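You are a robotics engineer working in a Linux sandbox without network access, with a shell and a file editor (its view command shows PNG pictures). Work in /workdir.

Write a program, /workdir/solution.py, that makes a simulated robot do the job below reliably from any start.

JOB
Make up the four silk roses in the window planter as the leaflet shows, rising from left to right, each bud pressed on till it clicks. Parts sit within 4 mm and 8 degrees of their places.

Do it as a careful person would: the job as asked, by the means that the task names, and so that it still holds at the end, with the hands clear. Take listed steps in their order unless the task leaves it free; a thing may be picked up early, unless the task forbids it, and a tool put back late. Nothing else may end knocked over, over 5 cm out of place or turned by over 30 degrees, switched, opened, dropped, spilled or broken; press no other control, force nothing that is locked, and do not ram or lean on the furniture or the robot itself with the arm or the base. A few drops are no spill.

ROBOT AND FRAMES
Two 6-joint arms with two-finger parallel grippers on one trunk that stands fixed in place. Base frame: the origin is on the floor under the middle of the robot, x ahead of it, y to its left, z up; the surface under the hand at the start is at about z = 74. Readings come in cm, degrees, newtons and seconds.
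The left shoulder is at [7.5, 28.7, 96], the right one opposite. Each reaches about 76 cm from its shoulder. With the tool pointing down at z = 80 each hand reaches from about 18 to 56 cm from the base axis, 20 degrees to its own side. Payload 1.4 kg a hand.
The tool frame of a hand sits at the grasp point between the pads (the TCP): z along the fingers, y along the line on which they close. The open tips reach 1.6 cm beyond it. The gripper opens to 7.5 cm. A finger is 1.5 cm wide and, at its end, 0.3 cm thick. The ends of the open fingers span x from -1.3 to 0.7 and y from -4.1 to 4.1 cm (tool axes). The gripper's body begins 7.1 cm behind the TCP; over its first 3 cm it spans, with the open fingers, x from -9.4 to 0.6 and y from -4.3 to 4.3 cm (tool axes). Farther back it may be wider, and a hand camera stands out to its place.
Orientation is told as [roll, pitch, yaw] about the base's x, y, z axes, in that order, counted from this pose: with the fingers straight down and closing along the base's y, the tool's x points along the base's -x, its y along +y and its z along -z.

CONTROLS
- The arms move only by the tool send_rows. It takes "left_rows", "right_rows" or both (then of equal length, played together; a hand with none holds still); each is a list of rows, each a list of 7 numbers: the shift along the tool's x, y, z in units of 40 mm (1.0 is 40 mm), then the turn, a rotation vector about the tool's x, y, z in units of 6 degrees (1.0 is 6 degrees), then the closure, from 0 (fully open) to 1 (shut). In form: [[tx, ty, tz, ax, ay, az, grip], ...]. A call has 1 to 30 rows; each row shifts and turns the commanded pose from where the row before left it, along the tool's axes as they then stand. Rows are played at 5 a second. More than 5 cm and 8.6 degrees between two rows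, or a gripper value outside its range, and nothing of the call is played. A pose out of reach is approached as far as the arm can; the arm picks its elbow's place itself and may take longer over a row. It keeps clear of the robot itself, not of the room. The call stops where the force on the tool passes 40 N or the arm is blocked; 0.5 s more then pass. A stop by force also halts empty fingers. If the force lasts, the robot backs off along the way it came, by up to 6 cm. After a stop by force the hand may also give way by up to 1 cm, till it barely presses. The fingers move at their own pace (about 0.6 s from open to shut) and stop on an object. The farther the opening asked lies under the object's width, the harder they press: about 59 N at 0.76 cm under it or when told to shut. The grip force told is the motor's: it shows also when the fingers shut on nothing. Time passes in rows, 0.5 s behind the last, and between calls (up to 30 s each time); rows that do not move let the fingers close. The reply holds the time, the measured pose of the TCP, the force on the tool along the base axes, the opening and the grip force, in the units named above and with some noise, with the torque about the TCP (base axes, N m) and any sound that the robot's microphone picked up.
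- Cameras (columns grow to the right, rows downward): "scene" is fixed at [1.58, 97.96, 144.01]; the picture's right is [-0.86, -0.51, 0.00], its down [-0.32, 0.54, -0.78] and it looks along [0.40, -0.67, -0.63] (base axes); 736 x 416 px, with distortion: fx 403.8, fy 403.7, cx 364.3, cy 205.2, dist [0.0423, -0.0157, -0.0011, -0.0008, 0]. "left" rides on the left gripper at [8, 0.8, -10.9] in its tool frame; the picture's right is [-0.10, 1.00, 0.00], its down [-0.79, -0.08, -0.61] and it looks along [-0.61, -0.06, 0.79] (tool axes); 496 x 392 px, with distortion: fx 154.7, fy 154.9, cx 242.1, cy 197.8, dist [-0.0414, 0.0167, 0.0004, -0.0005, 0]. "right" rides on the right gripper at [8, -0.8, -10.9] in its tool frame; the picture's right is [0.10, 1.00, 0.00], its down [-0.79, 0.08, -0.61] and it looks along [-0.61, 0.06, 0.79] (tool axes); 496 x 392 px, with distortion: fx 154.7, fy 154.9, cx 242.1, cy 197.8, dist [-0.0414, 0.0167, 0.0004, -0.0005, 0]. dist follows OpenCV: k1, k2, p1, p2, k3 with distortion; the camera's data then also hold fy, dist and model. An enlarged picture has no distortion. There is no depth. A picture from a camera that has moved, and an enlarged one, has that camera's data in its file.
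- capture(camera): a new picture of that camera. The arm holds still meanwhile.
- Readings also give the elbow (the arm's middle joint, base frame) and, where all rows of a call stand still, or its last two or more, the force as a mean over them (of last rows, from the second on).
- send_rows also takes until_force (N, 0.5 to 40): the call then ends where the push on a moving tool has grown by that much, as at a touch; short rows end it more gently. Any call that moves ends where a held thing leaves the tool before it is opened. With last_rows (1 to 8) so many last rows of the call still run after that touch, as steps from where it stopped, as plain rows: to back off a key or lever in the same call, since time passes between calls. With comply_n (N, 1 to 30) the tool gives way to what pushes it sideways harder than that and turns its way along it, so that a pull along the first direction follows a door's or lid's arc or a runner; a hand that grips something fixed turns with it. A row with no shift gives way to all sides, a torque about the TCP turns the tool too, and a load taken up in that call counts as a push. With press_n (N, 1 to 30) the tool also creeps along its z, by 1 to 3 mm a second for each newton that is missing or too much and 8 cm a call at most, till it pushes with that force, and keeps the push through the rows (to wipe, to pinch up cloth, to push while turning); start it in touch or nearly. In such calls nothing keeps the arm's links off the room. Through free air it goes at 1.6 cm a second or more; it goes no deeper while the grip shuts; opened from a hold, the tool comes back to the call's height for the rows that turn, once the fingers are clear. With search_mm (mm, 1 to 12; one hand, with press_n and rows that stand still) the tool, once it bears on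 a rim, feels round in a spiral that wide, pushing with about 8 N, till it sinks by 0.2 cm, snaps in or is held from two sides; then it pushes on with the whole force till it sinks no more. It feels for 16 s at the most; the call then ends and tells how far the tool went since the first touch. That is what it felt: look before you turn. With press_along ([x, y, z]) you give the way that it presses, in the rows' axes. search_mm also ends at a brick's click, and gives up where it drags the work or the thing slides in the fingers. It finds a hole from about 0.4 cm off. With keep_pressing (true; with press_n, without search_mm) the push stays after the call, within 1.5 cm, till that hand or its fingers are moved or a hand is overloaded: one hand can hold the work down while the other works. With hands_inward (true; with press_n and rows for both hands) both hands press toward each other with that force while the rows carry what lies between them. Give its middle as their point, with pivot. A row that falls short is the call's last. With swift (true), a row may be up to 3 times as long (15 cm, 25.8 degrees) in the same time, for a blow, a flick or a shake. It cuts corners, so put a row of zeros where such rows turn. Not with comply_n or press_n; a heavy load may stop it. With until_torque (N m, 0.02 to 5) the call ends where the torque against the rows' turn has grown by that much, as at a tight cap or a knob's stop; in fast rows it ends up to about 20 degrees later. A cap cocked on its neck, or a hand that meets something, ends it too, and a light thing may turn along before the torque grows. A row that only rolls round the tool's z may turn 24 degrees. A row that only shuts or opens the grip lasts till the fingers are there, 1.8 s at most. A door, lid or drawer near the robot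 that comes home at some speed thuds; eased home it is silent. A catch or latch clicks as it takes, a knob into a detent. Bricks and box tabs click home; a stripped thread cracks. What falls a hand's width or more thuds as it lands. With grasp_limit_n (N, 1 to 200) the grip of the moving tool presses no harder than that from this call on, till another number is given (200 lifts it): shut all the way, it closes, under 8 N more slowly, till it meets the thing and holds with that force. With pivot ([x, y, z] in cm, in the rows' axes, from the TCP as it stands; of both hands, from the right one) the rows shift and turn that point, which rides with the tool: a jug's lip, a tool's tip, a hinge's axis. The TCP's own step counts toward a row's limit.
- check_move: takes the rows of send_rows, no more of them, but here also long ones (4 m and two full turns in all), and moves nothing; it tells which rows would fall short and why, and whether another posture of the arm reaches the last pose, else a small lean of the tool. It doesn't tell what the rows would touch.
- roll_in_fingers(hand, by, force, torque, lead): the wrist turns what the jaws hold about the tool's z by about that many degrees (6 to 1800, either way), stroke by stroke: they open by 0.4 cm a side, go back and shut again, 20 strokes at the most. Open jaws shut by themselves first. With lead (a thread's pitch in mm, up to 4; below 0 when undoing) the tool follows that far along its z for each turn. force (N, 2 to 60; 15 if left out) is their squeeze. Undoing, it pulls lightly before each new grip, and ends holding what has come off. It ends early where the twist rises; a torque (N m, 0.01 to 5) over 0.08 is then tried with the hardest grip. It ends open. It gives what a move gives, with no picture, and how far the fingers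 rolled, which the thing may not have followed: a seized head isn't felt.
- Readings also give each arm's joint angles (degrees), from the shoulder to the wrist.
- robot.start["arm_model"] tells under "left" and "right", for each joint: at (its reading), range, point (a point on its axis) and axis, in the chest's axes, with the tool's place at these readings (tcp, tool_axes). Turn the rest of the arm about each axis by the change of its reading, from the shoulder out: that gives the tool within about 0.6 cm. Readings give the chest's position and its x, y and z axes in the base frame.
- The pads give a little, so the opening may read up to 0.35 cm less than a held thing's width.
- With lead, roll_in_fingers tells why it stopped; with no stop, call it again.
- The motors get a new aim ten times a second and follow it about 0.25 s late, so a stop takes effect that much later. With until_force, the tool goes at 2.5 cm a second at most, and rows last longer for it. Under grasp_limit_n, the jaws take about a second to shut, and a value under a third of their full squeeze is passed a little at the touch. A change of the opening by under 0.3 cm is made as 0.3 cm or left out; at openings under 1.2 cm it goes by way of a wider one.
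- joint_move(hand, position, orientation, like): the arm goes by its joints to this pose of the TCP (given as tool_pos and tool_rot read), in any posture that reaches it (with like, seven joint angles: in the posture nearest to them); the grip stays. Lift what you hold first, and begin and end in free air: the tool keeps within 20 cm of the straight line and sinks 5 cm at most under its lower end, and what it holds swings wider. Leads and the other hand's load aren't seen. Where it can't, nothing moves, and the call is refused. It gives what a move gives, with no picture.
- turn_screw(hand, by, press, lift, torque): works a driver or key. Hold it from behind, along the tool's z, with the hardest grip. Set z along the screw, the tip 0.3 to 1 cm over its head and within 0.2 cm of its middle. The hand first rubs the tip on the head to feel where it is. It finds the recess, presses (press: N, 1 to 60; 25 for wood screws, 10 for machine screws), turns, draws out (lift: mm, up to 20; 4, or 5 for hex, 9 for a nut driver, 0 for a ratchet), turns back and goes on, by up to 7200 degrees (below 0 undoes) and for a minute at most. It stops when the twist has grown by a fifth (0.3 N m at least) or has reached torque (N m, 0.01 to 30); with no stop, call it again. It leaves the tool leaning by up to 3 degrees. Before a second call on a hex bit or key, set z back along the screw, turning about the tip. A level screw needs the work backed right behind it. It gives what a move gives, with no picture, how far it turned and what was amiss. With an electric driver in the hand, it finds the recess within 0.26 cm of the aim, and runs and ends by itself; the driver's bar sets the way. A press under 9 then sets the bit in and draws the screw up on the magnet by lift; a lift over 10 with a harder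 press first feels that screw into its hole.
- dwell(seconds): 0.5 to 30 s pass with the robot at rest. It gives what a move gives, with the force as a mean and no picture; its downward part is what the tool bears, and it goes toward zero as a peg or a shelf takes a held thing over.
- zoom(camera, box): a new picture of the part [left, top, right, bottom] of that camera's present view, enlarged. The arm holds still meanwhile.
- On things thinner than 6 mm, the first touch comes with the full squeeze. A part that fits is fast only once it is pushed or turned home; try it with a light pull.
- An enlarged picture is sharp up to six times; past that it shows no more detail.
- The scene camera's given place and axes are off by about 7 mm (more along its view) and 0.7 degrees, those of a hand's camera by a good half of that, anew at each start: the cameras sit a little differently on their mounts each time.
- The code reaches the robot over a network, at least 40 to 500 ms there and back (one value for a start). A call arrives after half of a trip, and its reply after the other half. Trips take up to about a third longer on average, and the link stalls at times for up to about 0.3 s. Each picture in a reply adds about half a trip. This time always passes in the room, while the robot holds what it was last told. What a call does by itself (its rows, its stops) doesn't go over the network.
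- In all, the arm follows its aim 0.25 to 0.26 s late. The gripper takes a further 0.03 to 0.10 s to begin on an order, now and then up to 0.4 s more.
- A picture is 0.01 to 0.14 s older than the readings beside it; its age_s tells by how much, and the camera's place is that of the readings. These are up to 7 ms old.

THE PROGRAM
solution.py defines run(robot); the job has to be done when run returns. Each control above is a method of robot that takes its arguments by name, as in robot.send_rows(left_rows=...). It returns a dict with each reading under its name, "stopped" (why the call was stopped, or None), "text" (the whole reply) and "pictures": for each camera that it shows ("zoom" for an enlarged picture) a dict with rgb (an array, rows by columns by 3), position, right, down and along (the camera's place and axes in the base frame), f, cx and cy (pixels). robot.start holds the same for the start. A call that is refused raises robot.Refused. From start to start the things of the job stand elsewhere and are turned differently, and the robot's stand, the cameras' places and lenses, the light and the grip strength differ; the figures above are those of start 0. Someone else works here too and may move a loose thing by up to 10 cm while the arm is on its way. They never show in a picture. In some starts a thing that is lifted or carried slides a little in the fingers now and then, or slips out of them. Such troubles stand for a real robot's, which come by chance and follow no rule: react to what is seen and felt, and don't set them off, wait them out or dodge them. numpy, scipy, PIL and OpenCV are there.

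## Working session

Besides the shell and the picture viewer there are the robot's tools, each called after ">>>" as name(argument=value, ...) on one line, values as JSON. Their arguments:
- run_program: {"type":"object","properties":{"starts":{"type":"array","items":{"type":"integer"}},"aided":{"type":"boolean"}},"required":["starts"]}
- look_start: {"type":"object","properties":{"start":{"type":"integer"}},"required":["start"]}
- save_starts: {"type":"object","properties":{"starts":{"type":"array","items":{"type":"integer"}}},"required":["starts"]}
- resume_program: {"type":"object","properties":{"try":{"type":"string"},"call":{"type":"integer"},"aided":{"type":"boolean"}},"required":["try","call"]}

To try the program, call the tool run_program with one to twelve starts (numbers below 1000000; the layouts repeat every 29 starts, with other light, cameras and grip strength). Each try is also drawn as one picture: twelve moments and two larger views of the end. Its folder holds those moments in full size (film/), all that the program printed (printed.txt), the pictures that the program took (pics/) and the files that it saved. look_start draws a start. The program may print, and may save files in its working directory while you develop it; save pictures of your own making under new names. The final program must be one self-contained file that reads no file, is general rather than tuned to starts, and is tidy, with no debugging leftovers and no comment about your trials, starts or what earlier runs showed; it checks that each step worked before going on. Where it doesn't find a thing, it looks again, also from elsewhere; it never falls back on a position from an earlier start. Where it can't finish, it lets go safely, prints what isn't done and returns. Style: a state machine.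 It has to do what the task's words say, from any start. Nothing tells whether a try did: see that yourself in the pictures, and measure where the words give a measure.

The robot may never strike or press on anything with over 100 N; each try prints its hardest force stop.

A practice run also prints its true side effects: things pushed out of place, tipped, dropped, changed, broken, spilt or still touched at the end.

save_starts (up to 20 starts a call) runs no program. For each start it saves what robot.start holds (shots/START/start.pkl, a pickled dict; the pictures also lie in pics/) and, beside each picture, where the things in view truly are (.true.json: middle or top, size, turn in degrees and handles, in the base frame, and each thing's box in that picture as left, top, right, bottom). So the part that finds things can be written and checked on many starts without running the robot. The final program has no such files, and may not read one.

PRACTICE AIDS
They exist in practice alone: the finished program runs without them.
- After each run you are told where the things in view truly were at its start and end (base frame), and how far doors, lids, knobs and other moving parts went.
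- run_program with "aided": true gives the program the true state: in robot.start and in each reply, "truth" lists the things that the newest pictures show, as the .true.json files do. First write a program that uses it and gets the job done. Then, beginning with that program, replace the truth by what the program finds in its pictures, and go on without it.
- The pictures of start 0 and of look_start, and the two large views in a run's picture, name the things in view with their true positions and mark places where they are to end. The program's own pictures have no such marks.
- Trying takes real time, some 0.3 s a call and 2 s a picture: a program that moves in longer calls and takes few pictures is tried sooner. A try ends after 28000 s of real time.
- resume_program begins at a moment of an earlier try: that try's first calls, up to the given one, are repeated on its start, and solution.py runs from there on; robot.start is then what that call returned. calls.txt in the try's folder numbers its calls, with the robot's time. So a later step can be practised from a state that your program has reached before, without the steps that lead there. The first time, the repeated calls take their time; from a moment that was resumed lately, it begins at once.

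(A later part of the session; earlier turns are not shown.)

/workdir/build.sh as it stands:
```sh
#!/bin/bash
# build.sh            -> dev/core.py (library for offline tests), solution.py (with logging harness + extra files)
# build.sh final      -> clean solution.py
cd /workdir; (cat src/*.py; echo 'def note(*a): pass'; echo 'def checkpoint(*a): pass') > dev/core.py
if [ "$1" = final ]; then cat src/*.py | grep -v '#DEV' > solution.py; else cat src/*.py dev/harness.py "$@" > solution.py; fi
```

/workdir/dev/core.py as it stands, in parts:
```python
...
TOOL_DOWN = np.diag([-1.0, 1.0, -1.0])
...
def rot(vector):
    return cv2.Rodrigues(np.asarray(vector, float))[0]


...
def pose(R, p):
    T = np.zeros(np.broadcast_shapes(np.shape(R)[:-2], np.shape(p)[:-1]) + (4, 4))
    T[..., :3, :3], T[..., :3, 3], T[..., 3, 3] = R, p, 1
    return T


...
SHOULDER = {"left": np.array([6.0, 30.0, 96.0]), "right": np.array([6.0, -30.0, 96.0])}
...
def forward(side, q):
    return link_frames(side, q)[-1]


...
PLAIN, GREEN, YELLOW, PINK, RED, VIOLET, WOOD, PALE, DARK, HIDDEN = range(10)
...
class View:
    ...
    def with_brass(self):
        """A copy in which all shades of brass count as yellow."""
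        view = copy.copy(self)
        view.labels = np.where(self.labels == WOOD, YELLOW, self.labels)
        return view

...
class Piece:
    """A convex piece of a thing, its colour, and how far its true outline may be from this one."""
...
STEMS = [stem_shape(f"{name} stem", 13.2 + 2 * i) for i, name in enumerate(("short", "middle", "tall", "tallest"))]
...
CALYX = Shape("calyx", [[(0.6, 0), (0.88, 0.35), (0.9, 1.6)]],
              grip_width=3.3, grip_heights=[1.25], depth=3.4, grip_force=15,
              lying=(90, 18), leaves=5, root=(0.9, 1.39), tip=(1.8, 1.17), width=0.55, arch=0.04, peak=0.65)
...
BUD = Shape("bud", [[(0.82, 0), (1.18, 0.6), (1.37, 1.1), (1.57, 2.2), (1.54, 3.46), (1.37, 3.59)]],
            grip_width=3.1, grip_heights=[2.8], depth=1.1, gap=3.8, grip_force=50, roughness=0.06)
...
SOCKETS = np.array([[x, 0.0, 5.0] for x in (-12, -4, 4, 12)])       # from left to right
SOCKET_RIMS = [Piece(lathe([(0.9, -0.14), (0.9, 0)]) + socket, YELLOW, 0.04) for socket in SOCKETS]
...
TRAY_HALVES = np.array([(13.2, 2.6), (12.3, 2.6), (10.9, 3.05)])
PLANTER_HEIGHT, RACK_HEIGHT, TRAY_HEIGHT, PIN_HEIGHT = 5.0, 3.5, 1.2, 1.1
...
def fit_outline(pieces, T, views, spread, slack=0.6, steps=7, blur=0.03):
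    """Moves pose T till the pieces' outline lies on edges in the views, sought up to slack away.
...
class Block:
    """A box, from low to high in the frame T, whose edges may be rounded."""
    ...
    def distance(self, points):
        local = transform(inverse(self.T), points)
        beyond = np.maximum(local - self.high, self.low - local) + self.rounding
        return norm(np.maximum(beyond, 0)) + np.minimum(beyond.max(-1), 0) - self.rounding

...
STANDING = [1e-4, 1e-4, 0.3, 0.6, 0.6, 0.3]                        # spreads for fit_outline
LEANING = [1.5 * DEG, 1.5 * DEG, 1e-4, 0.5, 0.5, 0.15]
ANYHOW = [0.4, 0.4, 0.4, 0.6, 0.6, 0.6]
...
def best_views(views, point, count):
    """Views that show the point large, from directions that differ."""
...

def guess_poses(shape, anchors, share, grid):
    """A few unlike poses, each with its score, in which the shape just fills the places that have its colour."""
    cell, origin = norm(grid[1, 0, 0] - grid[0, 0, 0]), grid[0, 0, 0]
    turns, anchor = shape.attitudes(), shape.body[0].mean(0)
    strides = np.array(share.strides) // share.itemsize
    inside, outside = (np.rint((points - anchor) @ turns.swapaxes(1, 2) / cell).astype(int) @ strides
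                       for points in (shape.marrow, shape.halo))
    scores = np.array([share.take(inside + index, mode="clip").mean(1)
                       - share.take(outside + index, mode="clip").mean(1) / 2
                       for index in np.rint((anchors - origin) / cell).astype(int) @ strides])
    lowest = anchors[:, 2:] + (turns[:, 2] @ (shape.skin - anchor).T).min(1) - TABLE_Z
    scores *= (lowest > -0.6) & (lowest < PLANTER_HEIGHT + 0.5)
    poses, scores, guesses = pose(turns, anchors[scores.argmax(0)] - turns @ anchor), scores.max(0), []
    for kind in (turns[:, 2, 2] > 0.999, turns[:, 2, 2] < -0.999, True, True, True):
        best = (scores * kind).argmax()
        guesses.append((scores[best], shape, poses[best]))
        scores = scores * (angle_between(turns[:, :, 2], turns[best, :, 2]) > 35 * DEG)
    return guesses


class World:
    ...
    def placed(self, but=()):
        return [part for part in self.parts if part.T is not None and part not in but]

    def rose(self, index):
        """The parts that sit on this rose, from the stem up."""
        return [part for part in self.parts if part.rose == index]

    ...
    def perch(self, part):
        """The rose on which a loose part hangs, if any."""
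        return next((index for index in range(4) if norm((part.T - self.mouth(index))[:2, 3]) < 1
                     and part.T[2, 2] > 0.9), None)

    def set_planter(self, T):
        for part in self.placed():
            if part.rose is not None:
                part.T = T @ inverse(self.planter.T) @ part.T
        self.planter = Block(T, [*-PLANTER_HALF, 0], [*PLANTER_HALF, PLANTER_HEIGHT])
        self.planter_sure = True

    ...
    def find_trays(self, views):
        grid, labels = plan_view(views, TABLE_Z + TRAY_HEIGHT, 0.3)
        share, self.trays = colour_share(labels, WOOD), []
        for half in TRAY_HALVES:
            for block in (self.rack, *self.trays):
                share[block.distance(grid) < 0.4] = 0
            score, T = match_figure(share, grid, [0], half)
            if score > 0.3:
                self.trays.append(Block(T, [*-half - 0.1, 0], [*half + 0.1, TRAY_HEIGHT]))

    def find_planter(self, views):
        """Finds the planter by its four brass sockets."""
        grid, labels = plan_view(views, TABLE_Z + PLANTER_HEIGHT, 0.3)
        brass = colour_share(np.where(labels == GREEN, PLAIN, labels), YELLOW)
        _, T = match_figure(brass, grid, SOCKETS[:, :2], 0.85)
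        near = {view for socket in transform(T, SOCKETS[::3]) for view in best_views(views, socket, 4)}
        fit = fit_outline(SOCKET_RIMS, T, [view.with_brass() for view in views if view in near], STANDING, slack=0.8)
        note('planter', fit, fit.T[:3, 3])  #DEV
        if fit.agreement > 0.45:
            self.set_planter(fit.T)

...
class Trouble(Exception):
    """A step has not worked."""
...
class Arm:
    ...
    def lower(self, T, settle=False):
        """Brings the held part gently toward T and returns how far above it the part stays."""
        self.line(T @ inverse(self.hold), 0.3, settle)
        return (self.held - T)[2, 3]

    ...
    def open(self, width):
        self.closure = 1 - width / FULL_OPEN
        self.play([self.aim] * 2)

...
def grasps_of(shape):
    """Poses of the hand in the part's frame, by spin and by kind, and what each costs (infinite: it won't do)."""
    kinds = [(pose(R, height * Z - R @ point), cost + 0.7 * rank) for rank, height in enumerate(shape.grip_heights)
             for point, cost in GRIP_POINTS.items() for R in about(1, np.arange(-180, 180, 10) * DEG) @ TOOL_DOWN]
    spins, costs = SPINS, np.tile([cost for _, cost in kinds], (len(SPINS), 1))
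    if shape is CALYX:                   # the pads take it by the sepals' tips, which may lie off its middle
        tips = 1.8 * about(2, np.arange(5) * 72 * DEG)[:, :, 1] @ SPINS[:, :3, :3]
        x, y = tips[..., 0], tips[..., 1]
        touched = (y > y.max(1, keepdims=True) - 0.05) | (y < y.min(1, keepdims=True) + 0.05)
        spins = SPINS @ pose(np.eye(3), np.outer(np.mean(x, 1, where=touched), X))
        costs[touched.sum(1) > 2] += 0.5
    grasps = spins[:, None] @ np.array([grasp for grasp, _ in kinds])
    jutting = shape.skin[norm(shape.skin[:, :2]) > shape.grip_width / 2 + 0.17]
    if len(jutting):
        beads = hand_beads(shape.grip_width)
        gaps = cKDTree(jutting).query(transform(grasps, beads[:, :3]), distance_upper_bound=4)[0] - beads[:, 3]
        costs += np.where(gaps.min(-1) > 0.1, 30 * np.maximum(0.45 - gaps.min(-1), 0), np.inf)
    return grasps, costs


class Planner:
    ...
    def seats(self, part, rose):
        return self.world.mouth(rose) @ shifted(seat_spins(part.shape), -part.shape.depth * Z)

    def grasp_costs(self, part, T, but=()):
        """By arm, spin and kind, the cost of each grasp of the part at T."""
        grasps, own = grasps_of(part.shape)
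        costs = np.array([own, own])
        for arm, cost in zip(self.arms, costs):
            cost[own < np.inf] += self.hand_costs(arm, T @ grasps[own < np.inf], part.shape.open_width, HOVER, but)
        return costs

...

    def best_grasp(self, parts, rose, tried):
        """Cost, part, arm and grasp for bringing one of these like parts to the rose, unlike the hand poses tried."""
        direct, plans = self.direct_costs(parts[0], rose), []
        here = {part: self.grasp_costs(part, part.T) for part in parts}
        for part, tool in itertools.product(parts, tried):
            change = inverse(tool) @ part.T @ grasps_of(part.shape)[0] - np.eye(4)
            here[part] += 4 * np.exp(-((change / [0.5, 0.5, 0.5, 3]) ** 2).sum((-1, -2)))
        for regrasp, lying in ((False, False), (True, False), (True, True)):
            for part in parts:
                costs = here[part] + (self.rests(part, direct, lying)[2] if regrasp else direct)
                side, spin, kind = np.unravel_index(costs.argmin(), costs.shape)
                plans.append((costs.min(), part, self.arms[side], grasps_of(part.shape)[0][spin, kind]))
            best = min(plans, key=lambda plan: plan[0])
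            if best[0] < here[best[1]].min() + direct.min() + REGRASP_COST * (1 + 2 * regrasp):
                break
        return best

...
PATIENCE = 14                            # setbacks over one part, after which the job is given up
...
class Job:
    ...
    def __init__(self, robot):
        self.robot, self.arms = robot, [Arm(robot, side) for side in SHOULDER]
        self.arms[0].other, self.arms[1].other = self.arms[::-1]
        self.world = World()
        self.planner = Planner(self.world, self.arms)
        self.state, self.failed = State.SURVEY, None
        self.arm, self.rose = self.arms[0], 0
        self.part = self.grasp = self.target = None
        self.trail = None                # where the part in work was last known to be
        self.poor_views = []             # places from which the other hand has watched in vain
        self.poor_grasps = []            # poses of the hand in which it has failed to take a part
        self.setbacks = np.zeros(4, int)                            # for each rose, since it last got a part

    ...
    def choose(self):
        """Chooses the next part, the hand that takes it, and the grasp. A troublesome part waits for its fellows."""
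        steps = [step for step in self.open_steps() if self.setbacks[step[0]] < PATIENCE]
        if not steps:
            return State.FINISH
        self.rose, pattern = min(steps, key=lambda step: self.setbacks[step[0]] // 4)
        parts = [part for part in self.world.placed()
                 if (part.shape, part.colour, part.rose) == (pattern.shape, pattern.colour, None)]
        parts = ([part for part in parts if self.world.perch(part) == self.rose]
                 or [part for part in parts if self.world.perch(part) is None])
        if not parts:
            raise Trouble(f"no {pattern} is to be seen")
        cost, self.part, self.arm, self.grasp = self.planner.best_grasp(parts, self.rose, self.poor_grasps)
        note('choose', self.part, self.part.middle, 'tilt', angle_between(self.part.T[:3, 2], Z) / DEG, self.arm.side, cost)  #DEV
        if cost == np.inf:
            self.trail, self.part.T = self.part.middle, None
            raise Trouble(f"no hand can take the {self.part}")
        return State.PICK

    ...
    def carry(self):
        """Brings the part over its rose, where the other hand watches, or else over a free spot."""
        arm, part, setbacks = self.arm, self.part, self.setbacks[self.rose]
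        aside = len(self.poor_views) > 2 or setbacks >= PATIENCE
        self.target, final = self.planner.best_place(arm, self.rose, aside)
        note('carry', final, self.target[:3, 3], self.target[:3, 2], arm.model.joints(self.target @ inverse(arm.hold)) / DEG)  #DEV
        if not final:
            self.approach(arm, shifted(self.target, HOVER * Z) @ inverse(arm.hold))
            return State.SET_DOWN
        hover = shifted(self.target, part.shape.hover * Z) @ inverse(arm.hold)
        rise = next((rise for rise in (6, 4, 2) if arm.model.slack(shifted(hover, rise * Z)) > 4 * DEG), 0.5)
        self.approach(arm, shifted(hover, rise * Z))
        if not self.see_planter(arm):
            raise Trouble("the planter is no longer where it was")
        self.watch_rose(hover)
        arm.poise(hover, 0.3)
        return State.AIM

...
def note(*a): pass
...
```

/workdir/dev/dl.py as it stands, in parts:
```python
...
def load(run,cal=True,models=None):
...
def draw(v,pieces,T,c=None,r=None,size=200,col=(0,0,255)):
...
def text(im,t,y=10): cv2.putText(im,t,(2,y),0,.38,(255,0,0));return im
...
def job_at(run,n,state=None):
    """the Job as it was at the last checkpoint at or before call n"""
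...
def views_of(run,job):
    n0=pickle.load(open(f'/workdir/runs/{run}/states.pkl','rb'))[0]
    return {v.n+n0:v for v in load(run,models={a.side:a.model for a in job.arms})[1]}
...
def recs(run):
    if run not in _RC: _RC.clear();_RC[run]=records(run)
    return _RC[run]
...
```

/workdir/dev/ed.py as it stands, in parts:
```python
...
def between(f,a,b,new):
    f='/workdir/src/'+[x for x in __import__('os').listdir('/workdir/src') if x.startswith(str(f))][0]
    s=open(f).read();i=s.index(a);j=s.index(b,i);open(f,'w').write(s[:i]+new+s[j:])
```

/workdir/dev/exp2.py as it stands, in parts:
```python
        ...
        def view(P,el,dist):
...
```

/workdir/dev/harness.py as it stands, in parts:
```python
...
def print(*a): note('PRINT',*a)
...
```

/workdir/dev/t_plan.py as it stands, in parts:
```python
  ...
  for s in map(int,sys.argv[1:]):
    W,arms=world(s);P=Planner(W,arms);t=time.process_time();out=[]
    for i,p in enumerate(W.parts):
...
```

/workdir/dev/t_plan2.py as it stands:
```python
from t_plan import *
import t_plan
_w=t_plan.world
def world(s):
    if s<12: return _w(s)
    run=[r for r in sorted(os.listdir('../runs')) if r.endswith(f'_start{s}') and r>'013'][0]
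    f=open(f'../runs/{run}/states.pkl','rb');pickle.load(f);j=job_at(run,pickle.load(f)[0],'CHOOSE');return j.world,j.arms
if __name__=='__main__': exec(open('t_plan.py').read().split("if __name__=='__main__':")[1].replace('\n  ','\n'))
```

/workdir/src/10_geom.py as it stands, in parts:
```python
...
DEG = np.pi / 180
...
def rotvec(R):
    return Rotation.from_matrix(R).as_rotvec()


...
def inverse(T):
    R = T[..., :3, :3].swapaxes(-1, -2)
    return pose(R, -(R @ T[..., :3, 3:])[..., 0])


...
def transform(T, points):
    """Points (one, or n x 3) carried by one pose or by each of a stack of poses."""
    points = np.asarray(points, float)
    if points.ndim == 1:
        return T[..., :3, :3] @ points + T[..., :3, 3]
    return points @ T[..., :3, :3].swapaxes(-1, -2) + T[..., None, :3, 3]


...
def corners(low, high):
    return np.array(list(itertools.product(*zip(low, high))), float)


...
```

View /workdir/pics/m.png

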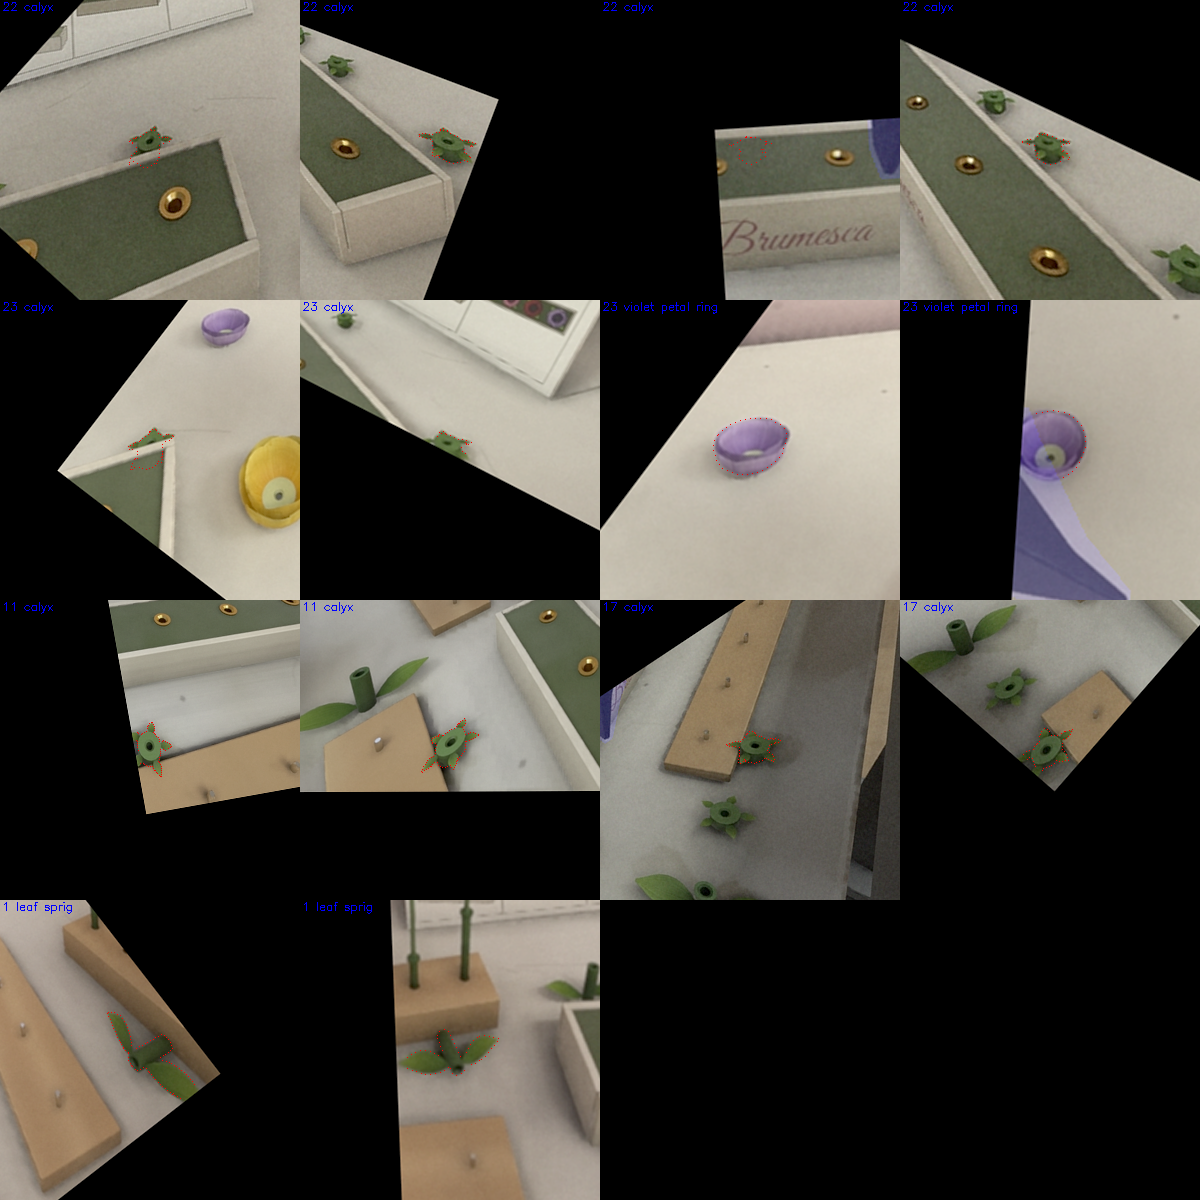

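```bash
cd /workdir/dev && cat > t_tray.py <<'EOF'
from t_plan2 import *
ims=[]
for s in map(int,sys.argv[1:]):
    W,arms=world(s)
    run=f'009_start{s}' if s<12 else [r for r in sorted(os.listdir('../runs')) if r.endswith(f'_start{s}') and r>'013'][0]
    V=load(run,models={a.side:a.model for a in arms})[1][:54]
    for b in W.trays:
        near={v for e in transform(b.T,[[-9,0,1],[9,0,1]]) for v in best_views(V,e,4)};near=[v for v in V if v in near]
        F=[fit_outline([Piece(corners([*-h,0],[*h,TRAY_HEIGHT]),WOOD,0.06)],b.T,near,[1e-4,1e-4,0.05,0.6,0.6,0.05],slack=1.0) for h in TRAY_HALVES]
        k=np.argmax([f.merit for f in F]);f=F[k];h=TRAY_HALVES[k];nb=Block(f.T,[*-h,0],[*h,1.2])
        d=[(float(b.distance(p.T[:3,3]+.6*Z)),float(nb.distance(p.T[:3,3]+.6*Z))) for p in W.parts if p.shape is CALYX]
        print(s,b.high[:2]-.1,k,np.array([f.agreement for f in F]),(inverse(b.T)@f.T)[:3,3],'%.1f'%(rotvec((inverse(b.T)@f.T)[:3,:3])[2]/DEG),np.array(min(d)))
        ims+=[text(draw(near[0],[Piece(corners([*-h,0],[*h,TRAY_HEIGHT]),WOOD,0.06)],f.T,size=400),f'{s}')]
ims+=[ims[0]*0]*(-len(ims)%3)
cv2.imwrite('../pics/m.png',np.vstack([np.hstack(ims[i:i+3]) for i in range(0,min(len(ims),9),3)]))
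EOF
python t_tray.py 11 17 14 19 12 2
```

```text
11 [13.2  2.6] 0 [0.64 0.53 0.35] [ 0.07 -0.21 -0.09] 0.2 [0.55 0.88]
11 [12.3  2.6] 1 [0.55 0.65 0.33] [ 0.22  0.08 -0.04] 0.9 [12.64 12.97]
11 [10.9   3.05] 2 [0.34 0.39 0.84] [-0.13  0.09 -0.06] 0.4 [13.61 13.87]
17 [13.2  2.6] 0 [0.61 0.55 0.32] [-0.24 -0.12  0.02] -1.0 [0.68 0.85]
17 [12.3  2.6] 1 [0.64 0.77 0.31] [ 0.04 -0.25 -0.06] -0.7 [19.75 20.01]
17 [10.9   3.05] 2 [0.32 0.39 0.8 ] [-0.16  0.04  0.08] 0.6 [9.2  9.53]
14 [13.2  2.6] 0 [0.55 0.5  0.17] [-0.11  0.04 -0.08] -0.0 [0.69 0.77]
14 [12.3  2.6] 1 [0.54 0.61 0.21] [ 0.1   0.05 -0.03] 0.1 [7.17 7.31]
14 [10.9   3.05] 2 [0.39 0.41 0.83] [-0.37  0.07 -0.08] -0.7 [6.25 6.35]
19 [13.2  2.6] 0 [0.67 0.52 0.28] [ 0.03  0.02 -0.08] -0.4 [0.71 0.87]
19 [12.3  2.6] 1 [0.57 0.67 0.31] [ 0.14  0.07 -0.06] -0.5 [22.94 23.04]
19 [10.9   3.05] 2 [0.24 0.32 0.89] [-0.25 -0.07 -0.03] 0.0 [17.61 17.92]
12 [13.2  2.6] 1 [0.65 0.73 0.43] [-0.24  0.02 -0.02] -0.3 [11.49 11.55]
12 [12.3  2.6] 0 [0.54 0.47 0.19] [-0.92  0.02 -0.12] -1.2 [0.9  1.05]
12 [10.9   3.05] 2 [0.26 0.29 0.76] [-0.48  0.03 -0.14] 1.1 [7.51 8.13]
2 [13.2  2.6] 0 [0.63 0.57 0.25] [-0.05  0.   -0.1 ] 0.5 [0.73 0.72]
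2 [12.3  2.6] 1 [0.56 0.7  0.28] [ 0.16  0.09 -0.07] -0.3 [24.   24.03]
2 [10.9   3.05] 2 [0.4  0.41 0.76] [-0.22  0.19 -0.02] -0.9 [19.   19.38]
```

```bash
cd /workdir && cat > /tmp/e3.py <<'EOF'
import sys,re;sys.path.insert(0,'dev');from ed import *
sub(50,'''                self.trays.append(Block(T, [*-half - 0.1, 0], [*half + 0.1, TRAY_HEIGHT]))
''','''                near = views_of(views, transform(T, [-9 * X, 9 * X]))
                boxes = [([*-size, 0], [*size, TRAY_HEIGHT]) for size in TRAY_HALVES]
                fit, box = max(((fit_outline([Piece(corners(*box), WOOD, 0.06)], T, near, ON_TABLE, slack=1.0), box)
                                for box in boxes), key=lambda pair: pair[0].merit)
                self.trays.append(Block(fit.T, *box))
''')
sub(50,'''        near = {view for socket in transform(T, SOCKETS[::3]) for view in best_views(views, socket, 4)}
        fit = fit_outline(SOCKET_RIMS, T, [view.with_brass() for view in views if view in near], STANDING, slack=0.8)
''','''        near = [view.with_brass() for view in views_of(views, transform(T, SOCKETS[::3]))]
        fit = fit_outline(SOCKET_RIMS, T, near, STANDING, slack=0.8)
''')
sub(50,'''def guess_poses(''','''def views_of(views, ends):
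    """The best views of either end of a long thing."""
    return list(dict.fromkeys(view for end in ends for view in best_views(views, end, 4)))


def guess_poses(''')
sub(50,"LEANING = [","ON_TABLE = [1e-4, 1e-4, 0.05, 0.6, 0.6, 0.05]\nLEANING = [")
sub(70,"np.arange(-180, 180, 10)","np.arange(-180, 180, 9)")
sub(70,'''    def best_grasp(self, parts, rose, tried):
        """Cost, part, arm and grasp for bringing one of these like parts to the rose, unlike the hand poses tried."""''','''    def shut_in(self):
        """Each loose part that will be far harder to reach once the roses stand, with the rose that it may go on."""
        later = Planner(copy.copy(self.world), self.arms)
        later.world.parts = []
        for index, part in enumerate(self.world.parts):
            if part.T is not None and part.shape not in STEMS:
                later.world.parts.append(part)
                if (cost := later.grasp_costs(part, part.T).min() - 6) > 0:
                    if cost > self.grasp_costs(part, part.T).min():
                        yield index % 4, part
                later.world.parts.pop()
            later.world.parts.append(replace(part, T=later.seats(part, index % 4)[0], rose=index % 4))

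    def best_grasp(self, parts, rose, tried, aside):
        """Cost, part, arm and grasp for bringing one of these like parts to the rose, with aside by way of the table.

        The hand's pose is to differ from those tried.
        """''')
sub(70,"((False, False), (True, False), (True, True)):","((False, False), (True, False), (True, True))[aside:]:")
between(80,"        self.rose, pattern = min(steps","        note('choose'",'''        early = [] if any(part.rose is not None for part in world.parts) else self.planner.shut_in()
        early = [(rose, part) for rose, part in early if self.setbacks[rose] < PATIENCE // 2]
        self.rose, pattern = min(early or steps, key=lambda step: self.setbacks[step[0]] // 4)
        self.early, parts = bool(early), [pattern] if early else world.loose_like(pattern, self.rose)
        if not parts:
            raise Trouble(f"no {pattern} is to be seen")
        cost, self.part, self.arm, self.grasp = self.planner.best_grasp(parts, self.rose, self.poor_grasps, self.early)
''')
sub(80,'''        """Chooses the next part, the hand that takes it, and the grasp. A troublesome part waits for its fellows."""
        steps = [step''','''        """Chooses the next part, the hand that takes it, and the grasp. A troublesome part waits for its fellows.

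        Before the first stem goes in, parts that the roses would shut in are brought into the open.
        """
        world, steps = self.world, [step''')
sub(80,"aside = len(self.poor_views) > 2 or","aside = self.early or len(self.poor_views) > 2 or")
sub(80,"        self.trail = None  ","        self.early = False               # whether the part is only being brought into the open\n        self.trail = None  ")
sub(50,"    def set_planter(",'''    def loose_like(self, pattern, index):
        """The loose parts of the pattern's kind that this rose may get: one that hangs on it, else those on no rose."""
        parts = [part for part in self.placed()
                 if (part.shape, part.colour, part.rose) == (pattern.shape, pattern.colour, None)]
        return ([part for part in parts if self.perch(part) == index]
                or [part for part in parts if self.perch(part) is None])

    def set_planter(''')
EOF
python /tmp/e3.py && ./build.sh && cd dev && sed -i 's/t=time.process_time();out=\[\]/t=time.process_time();out=[str([(k,str(p)) for k,p in P.shut_in()])]/' t_plan.py && (timeout 550 python t_plan2.py 0 1 2 3 4 5 6 7 8 9 10 11 > /tmp/pa.txt 2>&1 & timeout 550 python t_plan2.py 12 13 14 15 16 17 18 19 20 21 22 23 > /tmp/pb.txt 2>&1; wait; cat /tmp/pa.txt /tmp/pb.txt)
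```

```text
0 21s [] L0 L1 L0 L1 | L0 L0 L1 L33**(h11 d0) | L3 L3 L2 L5 | L1 L0 L2 R1 | L19**(h0 d0) L3 L3 L3 |
1 26s [] L0 L1 L0 L1 | L0 L0 L0 L56**(h31 d0) | L3 L2 L2 L5 | L1 L1 L0 R1 | L3 R13(h0 d0) L10* L3 |
2 12s [] L0 L2 L0 L1 | L0 L0 L0 L11 | L2 L2 L2 R7 | L1 L0 R1 R0 | L3 L3 L4 L3 |
3 15s [] L0 L0 L0 L0 | L0 L0 L0 L0 | L3 L6 R4 L7 | L0 R4 R5* L0 | L3 L3 L3 L3 |
4 6s [] L0 L0 L0 L0 | L0 L0 L0 L0 | L1 L2 L3 L3 | L1 L1 R4 L0 | L3 L3 L3 L3 |
5 6s [] L0 L0 L0 L0 | L0 L1 L0 L0 | L3 L2 L3 L3 | L5 R6 R1 R0 | L3 L3 L3 L3 |
6 7s [] L0 L0 L0 L0 | L0 L1 L0 L0 | L3 L3 L3 L3 | R5* L0 L5 R1 | L3 L3 L16(h0 d0) L3 |
7 20s [] L0 L0 L0 L0 | L0 L0 L0 L0 | L3 L8** L4 L2 | L0 L0 L1 L1 | L3 L3 L3 R15(h0 d0) |
8 8s [] L0 L0 L0 L0 | L0 L0 L0 L1 | L3 L2 L3 L4 | L0 L0 L1 R1 | L3 R7* R12(h0 d0) L3 |
9 20s [] L0 L0 L0 L0 | L0 L0 L0 L0 | L2 L3 L3 L8 | L0 L0 R1 L0 | L3 L3 L13**(h2 d0) R12** |
10 21s [] L0 L0 L0 L1 | L0 L0 L1 L2 | L2 L2 L2 L3 | R5* L0 R1 R1 | L3 R12** L3 R9 |
11 12s [(1, 'calyx')] L0 L0 L0 L0 | L0 L0 L22(h7 d0) L1 | L3 L27(h23 d0) L2 L4 | R1 R0 R0 R0 | L3 R3 L9* L3 |
12 9s [] L0 L0 L0 L0 | L0 L0 L0 L2 | L2 L3 L9 L1 | L0 L0 L0 L0 | L3 L3 L3 L3 |
13 8s [] L0 L0 L0 L0 | L0 L0 L0 L1 | L3 L2 L3 R4 | L0 L0 R6 R2 | L3 R7* L3 L3 |
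14 10s [] L0 L1 L0 L1 | L0 L0 L1 L0 | L13(h7 d0) L1 L7 L3 | L0 L0 L2 R1 | L3 L3 L3 L3 |
15 10s [] L0 L0 L0 L0 | L0 L0 L26(h9 d0) L0 | L3 L3 L5 L3 | L0 R5 L1 L0 | L3 L3 L3 L3 |
16 8s [] L0 L0 L0 L0 | L1 L0 L0 L0 | L1 L1 L2 L2 | L0 L0 L0 R0 | L3 L3 R19(h0 d0) L3 |
17 13s [] L0 L0 L0 L0 | L0 L0 L0 L1 | L2 L2 L22(h17 d0) L4 | L1 L0 R1 L0 | R9* L3 L3 R12** |
18 10s [] L0 L0 L0 L0 | L0 L0 L0 L1 | L3 L4 L3 L9* | L1 R4 L1 L1 | L3 L3 L3 L3 |
19 8s [] L0 L0 L0 L0 | L0 L3 L0 L0 | L1 L9 L2 L1 | L4 L4 L0 R1 | L3 L3 L3 L3 |
20 21s [] L0 L0 L0 L0 | L0 L30**(h9 d0) L0 L1 | L4 L2 L3 L7 | L0 L0 L1 R1 | L3 L3 L7 L3 |
21 44s [] L0 L0 L0 L0 | L30**(h7 d0) L0 L0 L1 | L3 L3 L3 R2 | L1 L1 R0 R1 | R23**(h3 d0) R7* L3 R3 |
22 31s [(1, 'calyx'), (3, 'calyx')] L0 L1 L0 L0 | L0 L0 L0 L1 | L1 Linf(hinf d0) L5 L10 | R5* R3 R1 L0 | L3 R7* L3 R16(h0 d1) |
23 20s [(3, 'calyx')] L0 L0 L0 L0 | L0 L0 L0 L1 | L7 L3 L3 Linf(hinf d0) | L0 L1 R1 R5 | L3 L3 L3 L3 |
```

```bash
cd /workdir/dev && cat > t_smoke.py <<'EOF'
from dl import *
import core
core.note=lambda *a:print('   ',*[f'<{x.agreement:.2f} {x.merit:.1f}>' if isinstance(x,Fit) else x for x in a])
class Fake:
    class Refused(Exception): pass
    def __init__(s,job,R,n): s.job=job;s.R=R;s.n=n;s.T={a.side:forward(a.side,a.aim) for a in job.arms};s.k={h:n for h in SHOULDER}
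    def send_rows(s,**kw):
        r={'stopped':None,'text':'','heard':'click' if s.job.state.name=='PRESS' else None}
        for a in s.job.arms:
            h=a.side
            for row in np.array(kw.get(h+'_rows',[])): s.T[h]=s.T[h]@pose(rot(row[3:6]*6*DEG),row[:3]*4)
            r[h+'_tool_pos']=s.T[h][:3,3];r[h+'_tool_rot']=Rotation.from_matrix(s.T[h][:3,:3]@TOOL_DOWN).as_euler('xyz',degrees=True);r[h+'_ft_force']=[0,0,0];r[h+'_gripper_width']=s.job.part.shape.grip_width
        return r
    def zoom(s,camera,box):
        s.k[camera]=next(i for i in range(s.k[camera]+1,len(s.R)) if s.R[i][0]=='zoom' and s.R[i][1]['camera']==camera);return s.R[s.k[camera]][2]
run=sys.argv[1];R=recs(run);L=[l.split() for l in open(f'../runs/{run}/log.txt') if l.startswith('==')]
for st,fn in [('CHOOSE',0),('PICK',0),('CARRY',0),('AIM',0),('THREAD',0),('PRESS',0),('RELEASE','straighten'),('RELEASE',0),('CHECK',0),('SET_DOWN',0),('RECOVER',0)]:
    c=[int(l[3]) for l in L if l[1]==st]
    for n in (c[0],c[-3 if len(c)>2 else -1]):
        job=job_at(run,n,st);job.early=False
        if fn=='straighten' and job.part.shape is not BUD: continue
        f=Fake(job,R,n);job.robot=f
        for a in job.arms: a.robot=f
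        try: print(st,n,getattr(job,fn or st.lower())())
        except Trouble as t: print(st,n,'trouble',t)
EOF
python t_smoke.py 014_start0 2>&1 | grep -v "poise\|thread\| see\| pair\|press" | cut -c1-200; python -m pyflakes ../solution.py 2>/dev/null | head
```

```text
    choose short stem [50.82 57.65 81.11] tilt 1.7796898520524362 left 0.35898653079434995
CHOOSE 83 State.PICK
    choose yellow bud [44.28 -8.95 75.71] tilt 90.53828032984296 left 10.475976894611508
CHOOSE 788 State.PICK
    planter there <0.00 0.0>
    confirm <0.94 8.8> [-0.05 -0.05  0.06]
    confirm <0.95 8.1> [-0.01  0.01  0.01]
    confirm <0.92 4.4> [-0.07  0.14 -0.06]
    at grasp [-0.12 -0.26 -0.86]
    confirm <0.45 0.4> [-0.02  0.06  0.04]
    at grasp [-0.18 -0.04 -0.96]
    confirm <0.00 0.0> [0. 0. 0.]
    at grasp [-0.18 -0.13 -0.93]
PICK 83 trouble the hand doesn't get down to the short stem
    planter there <0.86 8.9>
    confirm <0.95 10.3> [-0.06 -0.1   0.04]
    confirm <0.95 10.2> [-0.03 -0.09 -0.01]
    confirm <0.75 2.5> [-0.02  0.2  -0.06]
    at grasp [-0.18 -0.28 -0.16]
    confirm <0.00 0.0> [0. 0. 0.]
    at grasp [-0.19 -0.07 -0.21]
    gripped 3.1 [0.16 0.17 0.13]
    slips [0. 0. 0. 0. 0. 0. 0.]
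PICK 768 trouble the yellow bud doesn't show in the hand
    carry True [47.46 37.13 75.43] [0. 0. 1.] [ 13.36  18.71 114.13  15.89  16.04  29.07]
    planter there <0.94 17.1>
    viewpoint right 4.799187274480613 [ -7.98 -20.55   6.35]
CARRY 96 State.AIM
    carry False [ 45.55 -10.71  75.56] [-0.31  0.95  0.  ] [ 10.31  57.15  84.94  41.7  -36.53  82.29]
CARRY 780 State.SET_DOWN
     measure <0.92 20.5>
    hold [-0.37  1.49 -0.04] at [0.01 0.07 0.88] 0.34
     offset [ 0.13 -0.05 -0.37] res 0.049102501601598805
    aim off [ 0.35 -0.13 -0.35] 1.8077731685010048
AIM 100 State.THREAD
     measure <0.91 6.2>
    hold [-0.94 -2.71  0.39] at [-0.29  0.09  1.16] 2.98
     offset [ 0.05  0.17 -0.22] res 0.011759504969771923
    aim off [0.02 0.11 2.13] 2.601032919847781
    slips [0. 0. 0. 0. 0. 0. 0.]
AIM 719 trouble the red bud doesn't show in the hand
THREAD 103 State.RELEASE
THREAD 724 State.PRESS
PRESS 660 State.STRAIGHTEN
PRESS 726 State.STRAIGHTEN
    twist <0.89 3.6> [ -4.86   3.37   2.56   2.5  -11.85   2.89 -13.23   3.53  19.97   0.88 -13.67   3.64]
RELEASE 731 State.RELEASE
RELEASE 107 State.CHECK
RELEASE 731 State.CHECK
     offset [-0.03 -0.    0.07] res 0.039107596924494885
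     measure <0.97 25.0>
    sits [-0.03 -0.    0.07] [-0.1   0.16  0.1 ]
CHECK 110 State.CHOOSE
     offset [-0.05  0.08  0.14] res 0.012782382616694728
    sits [-0.05  0.08  0.14] None
CHECK 734 State.CHOOSE
    down -0.3 -0.6401068077446723 [0 0 0]
    down -0.6 -0.6230137914270557 [0 0 0]
    down -0.9 -0.6157665072113474 [0 0 0]
    down -1.3 -0.6314874628987752 [0 0 0]
    down -1.7 -0.6191125390514145 [0 0 0]
    down -2.2 -0.6226623835062242 [0 0 0]
    confirm <0.11 0.0> [-0.04  0.    0.04]
SET_DOWN 315 trouble the leaf sprig has not stayed as it was set down
    down -0.3 -0.6401068077446723 [0 0 0]
    down -0.6 -0.6230137914270557 [0 0 0]
    down -0.9 -0.6157665072113474 [0 0 0]
    down -1.3 -0.6314874628987752 [0 0 0]
    down -1.7 -0.6191125390514145 [0 0 0]
    down -2.2 -0.6226623835062242 [0 0 0]
    confirm <0.11 0.0> [-0.04  0.    0.04]
SET_DOWN 315 trouble the leaf sprig has not stayed as it was set down
    planter there <0.42 0.1>
    planter there <0.76 3.8>
RECOVER 295 State.CHOOSE
    planter there <0.00 0.0>
    planter there <0.00 0.0>
RECOVER 620 State.SEARCH
```

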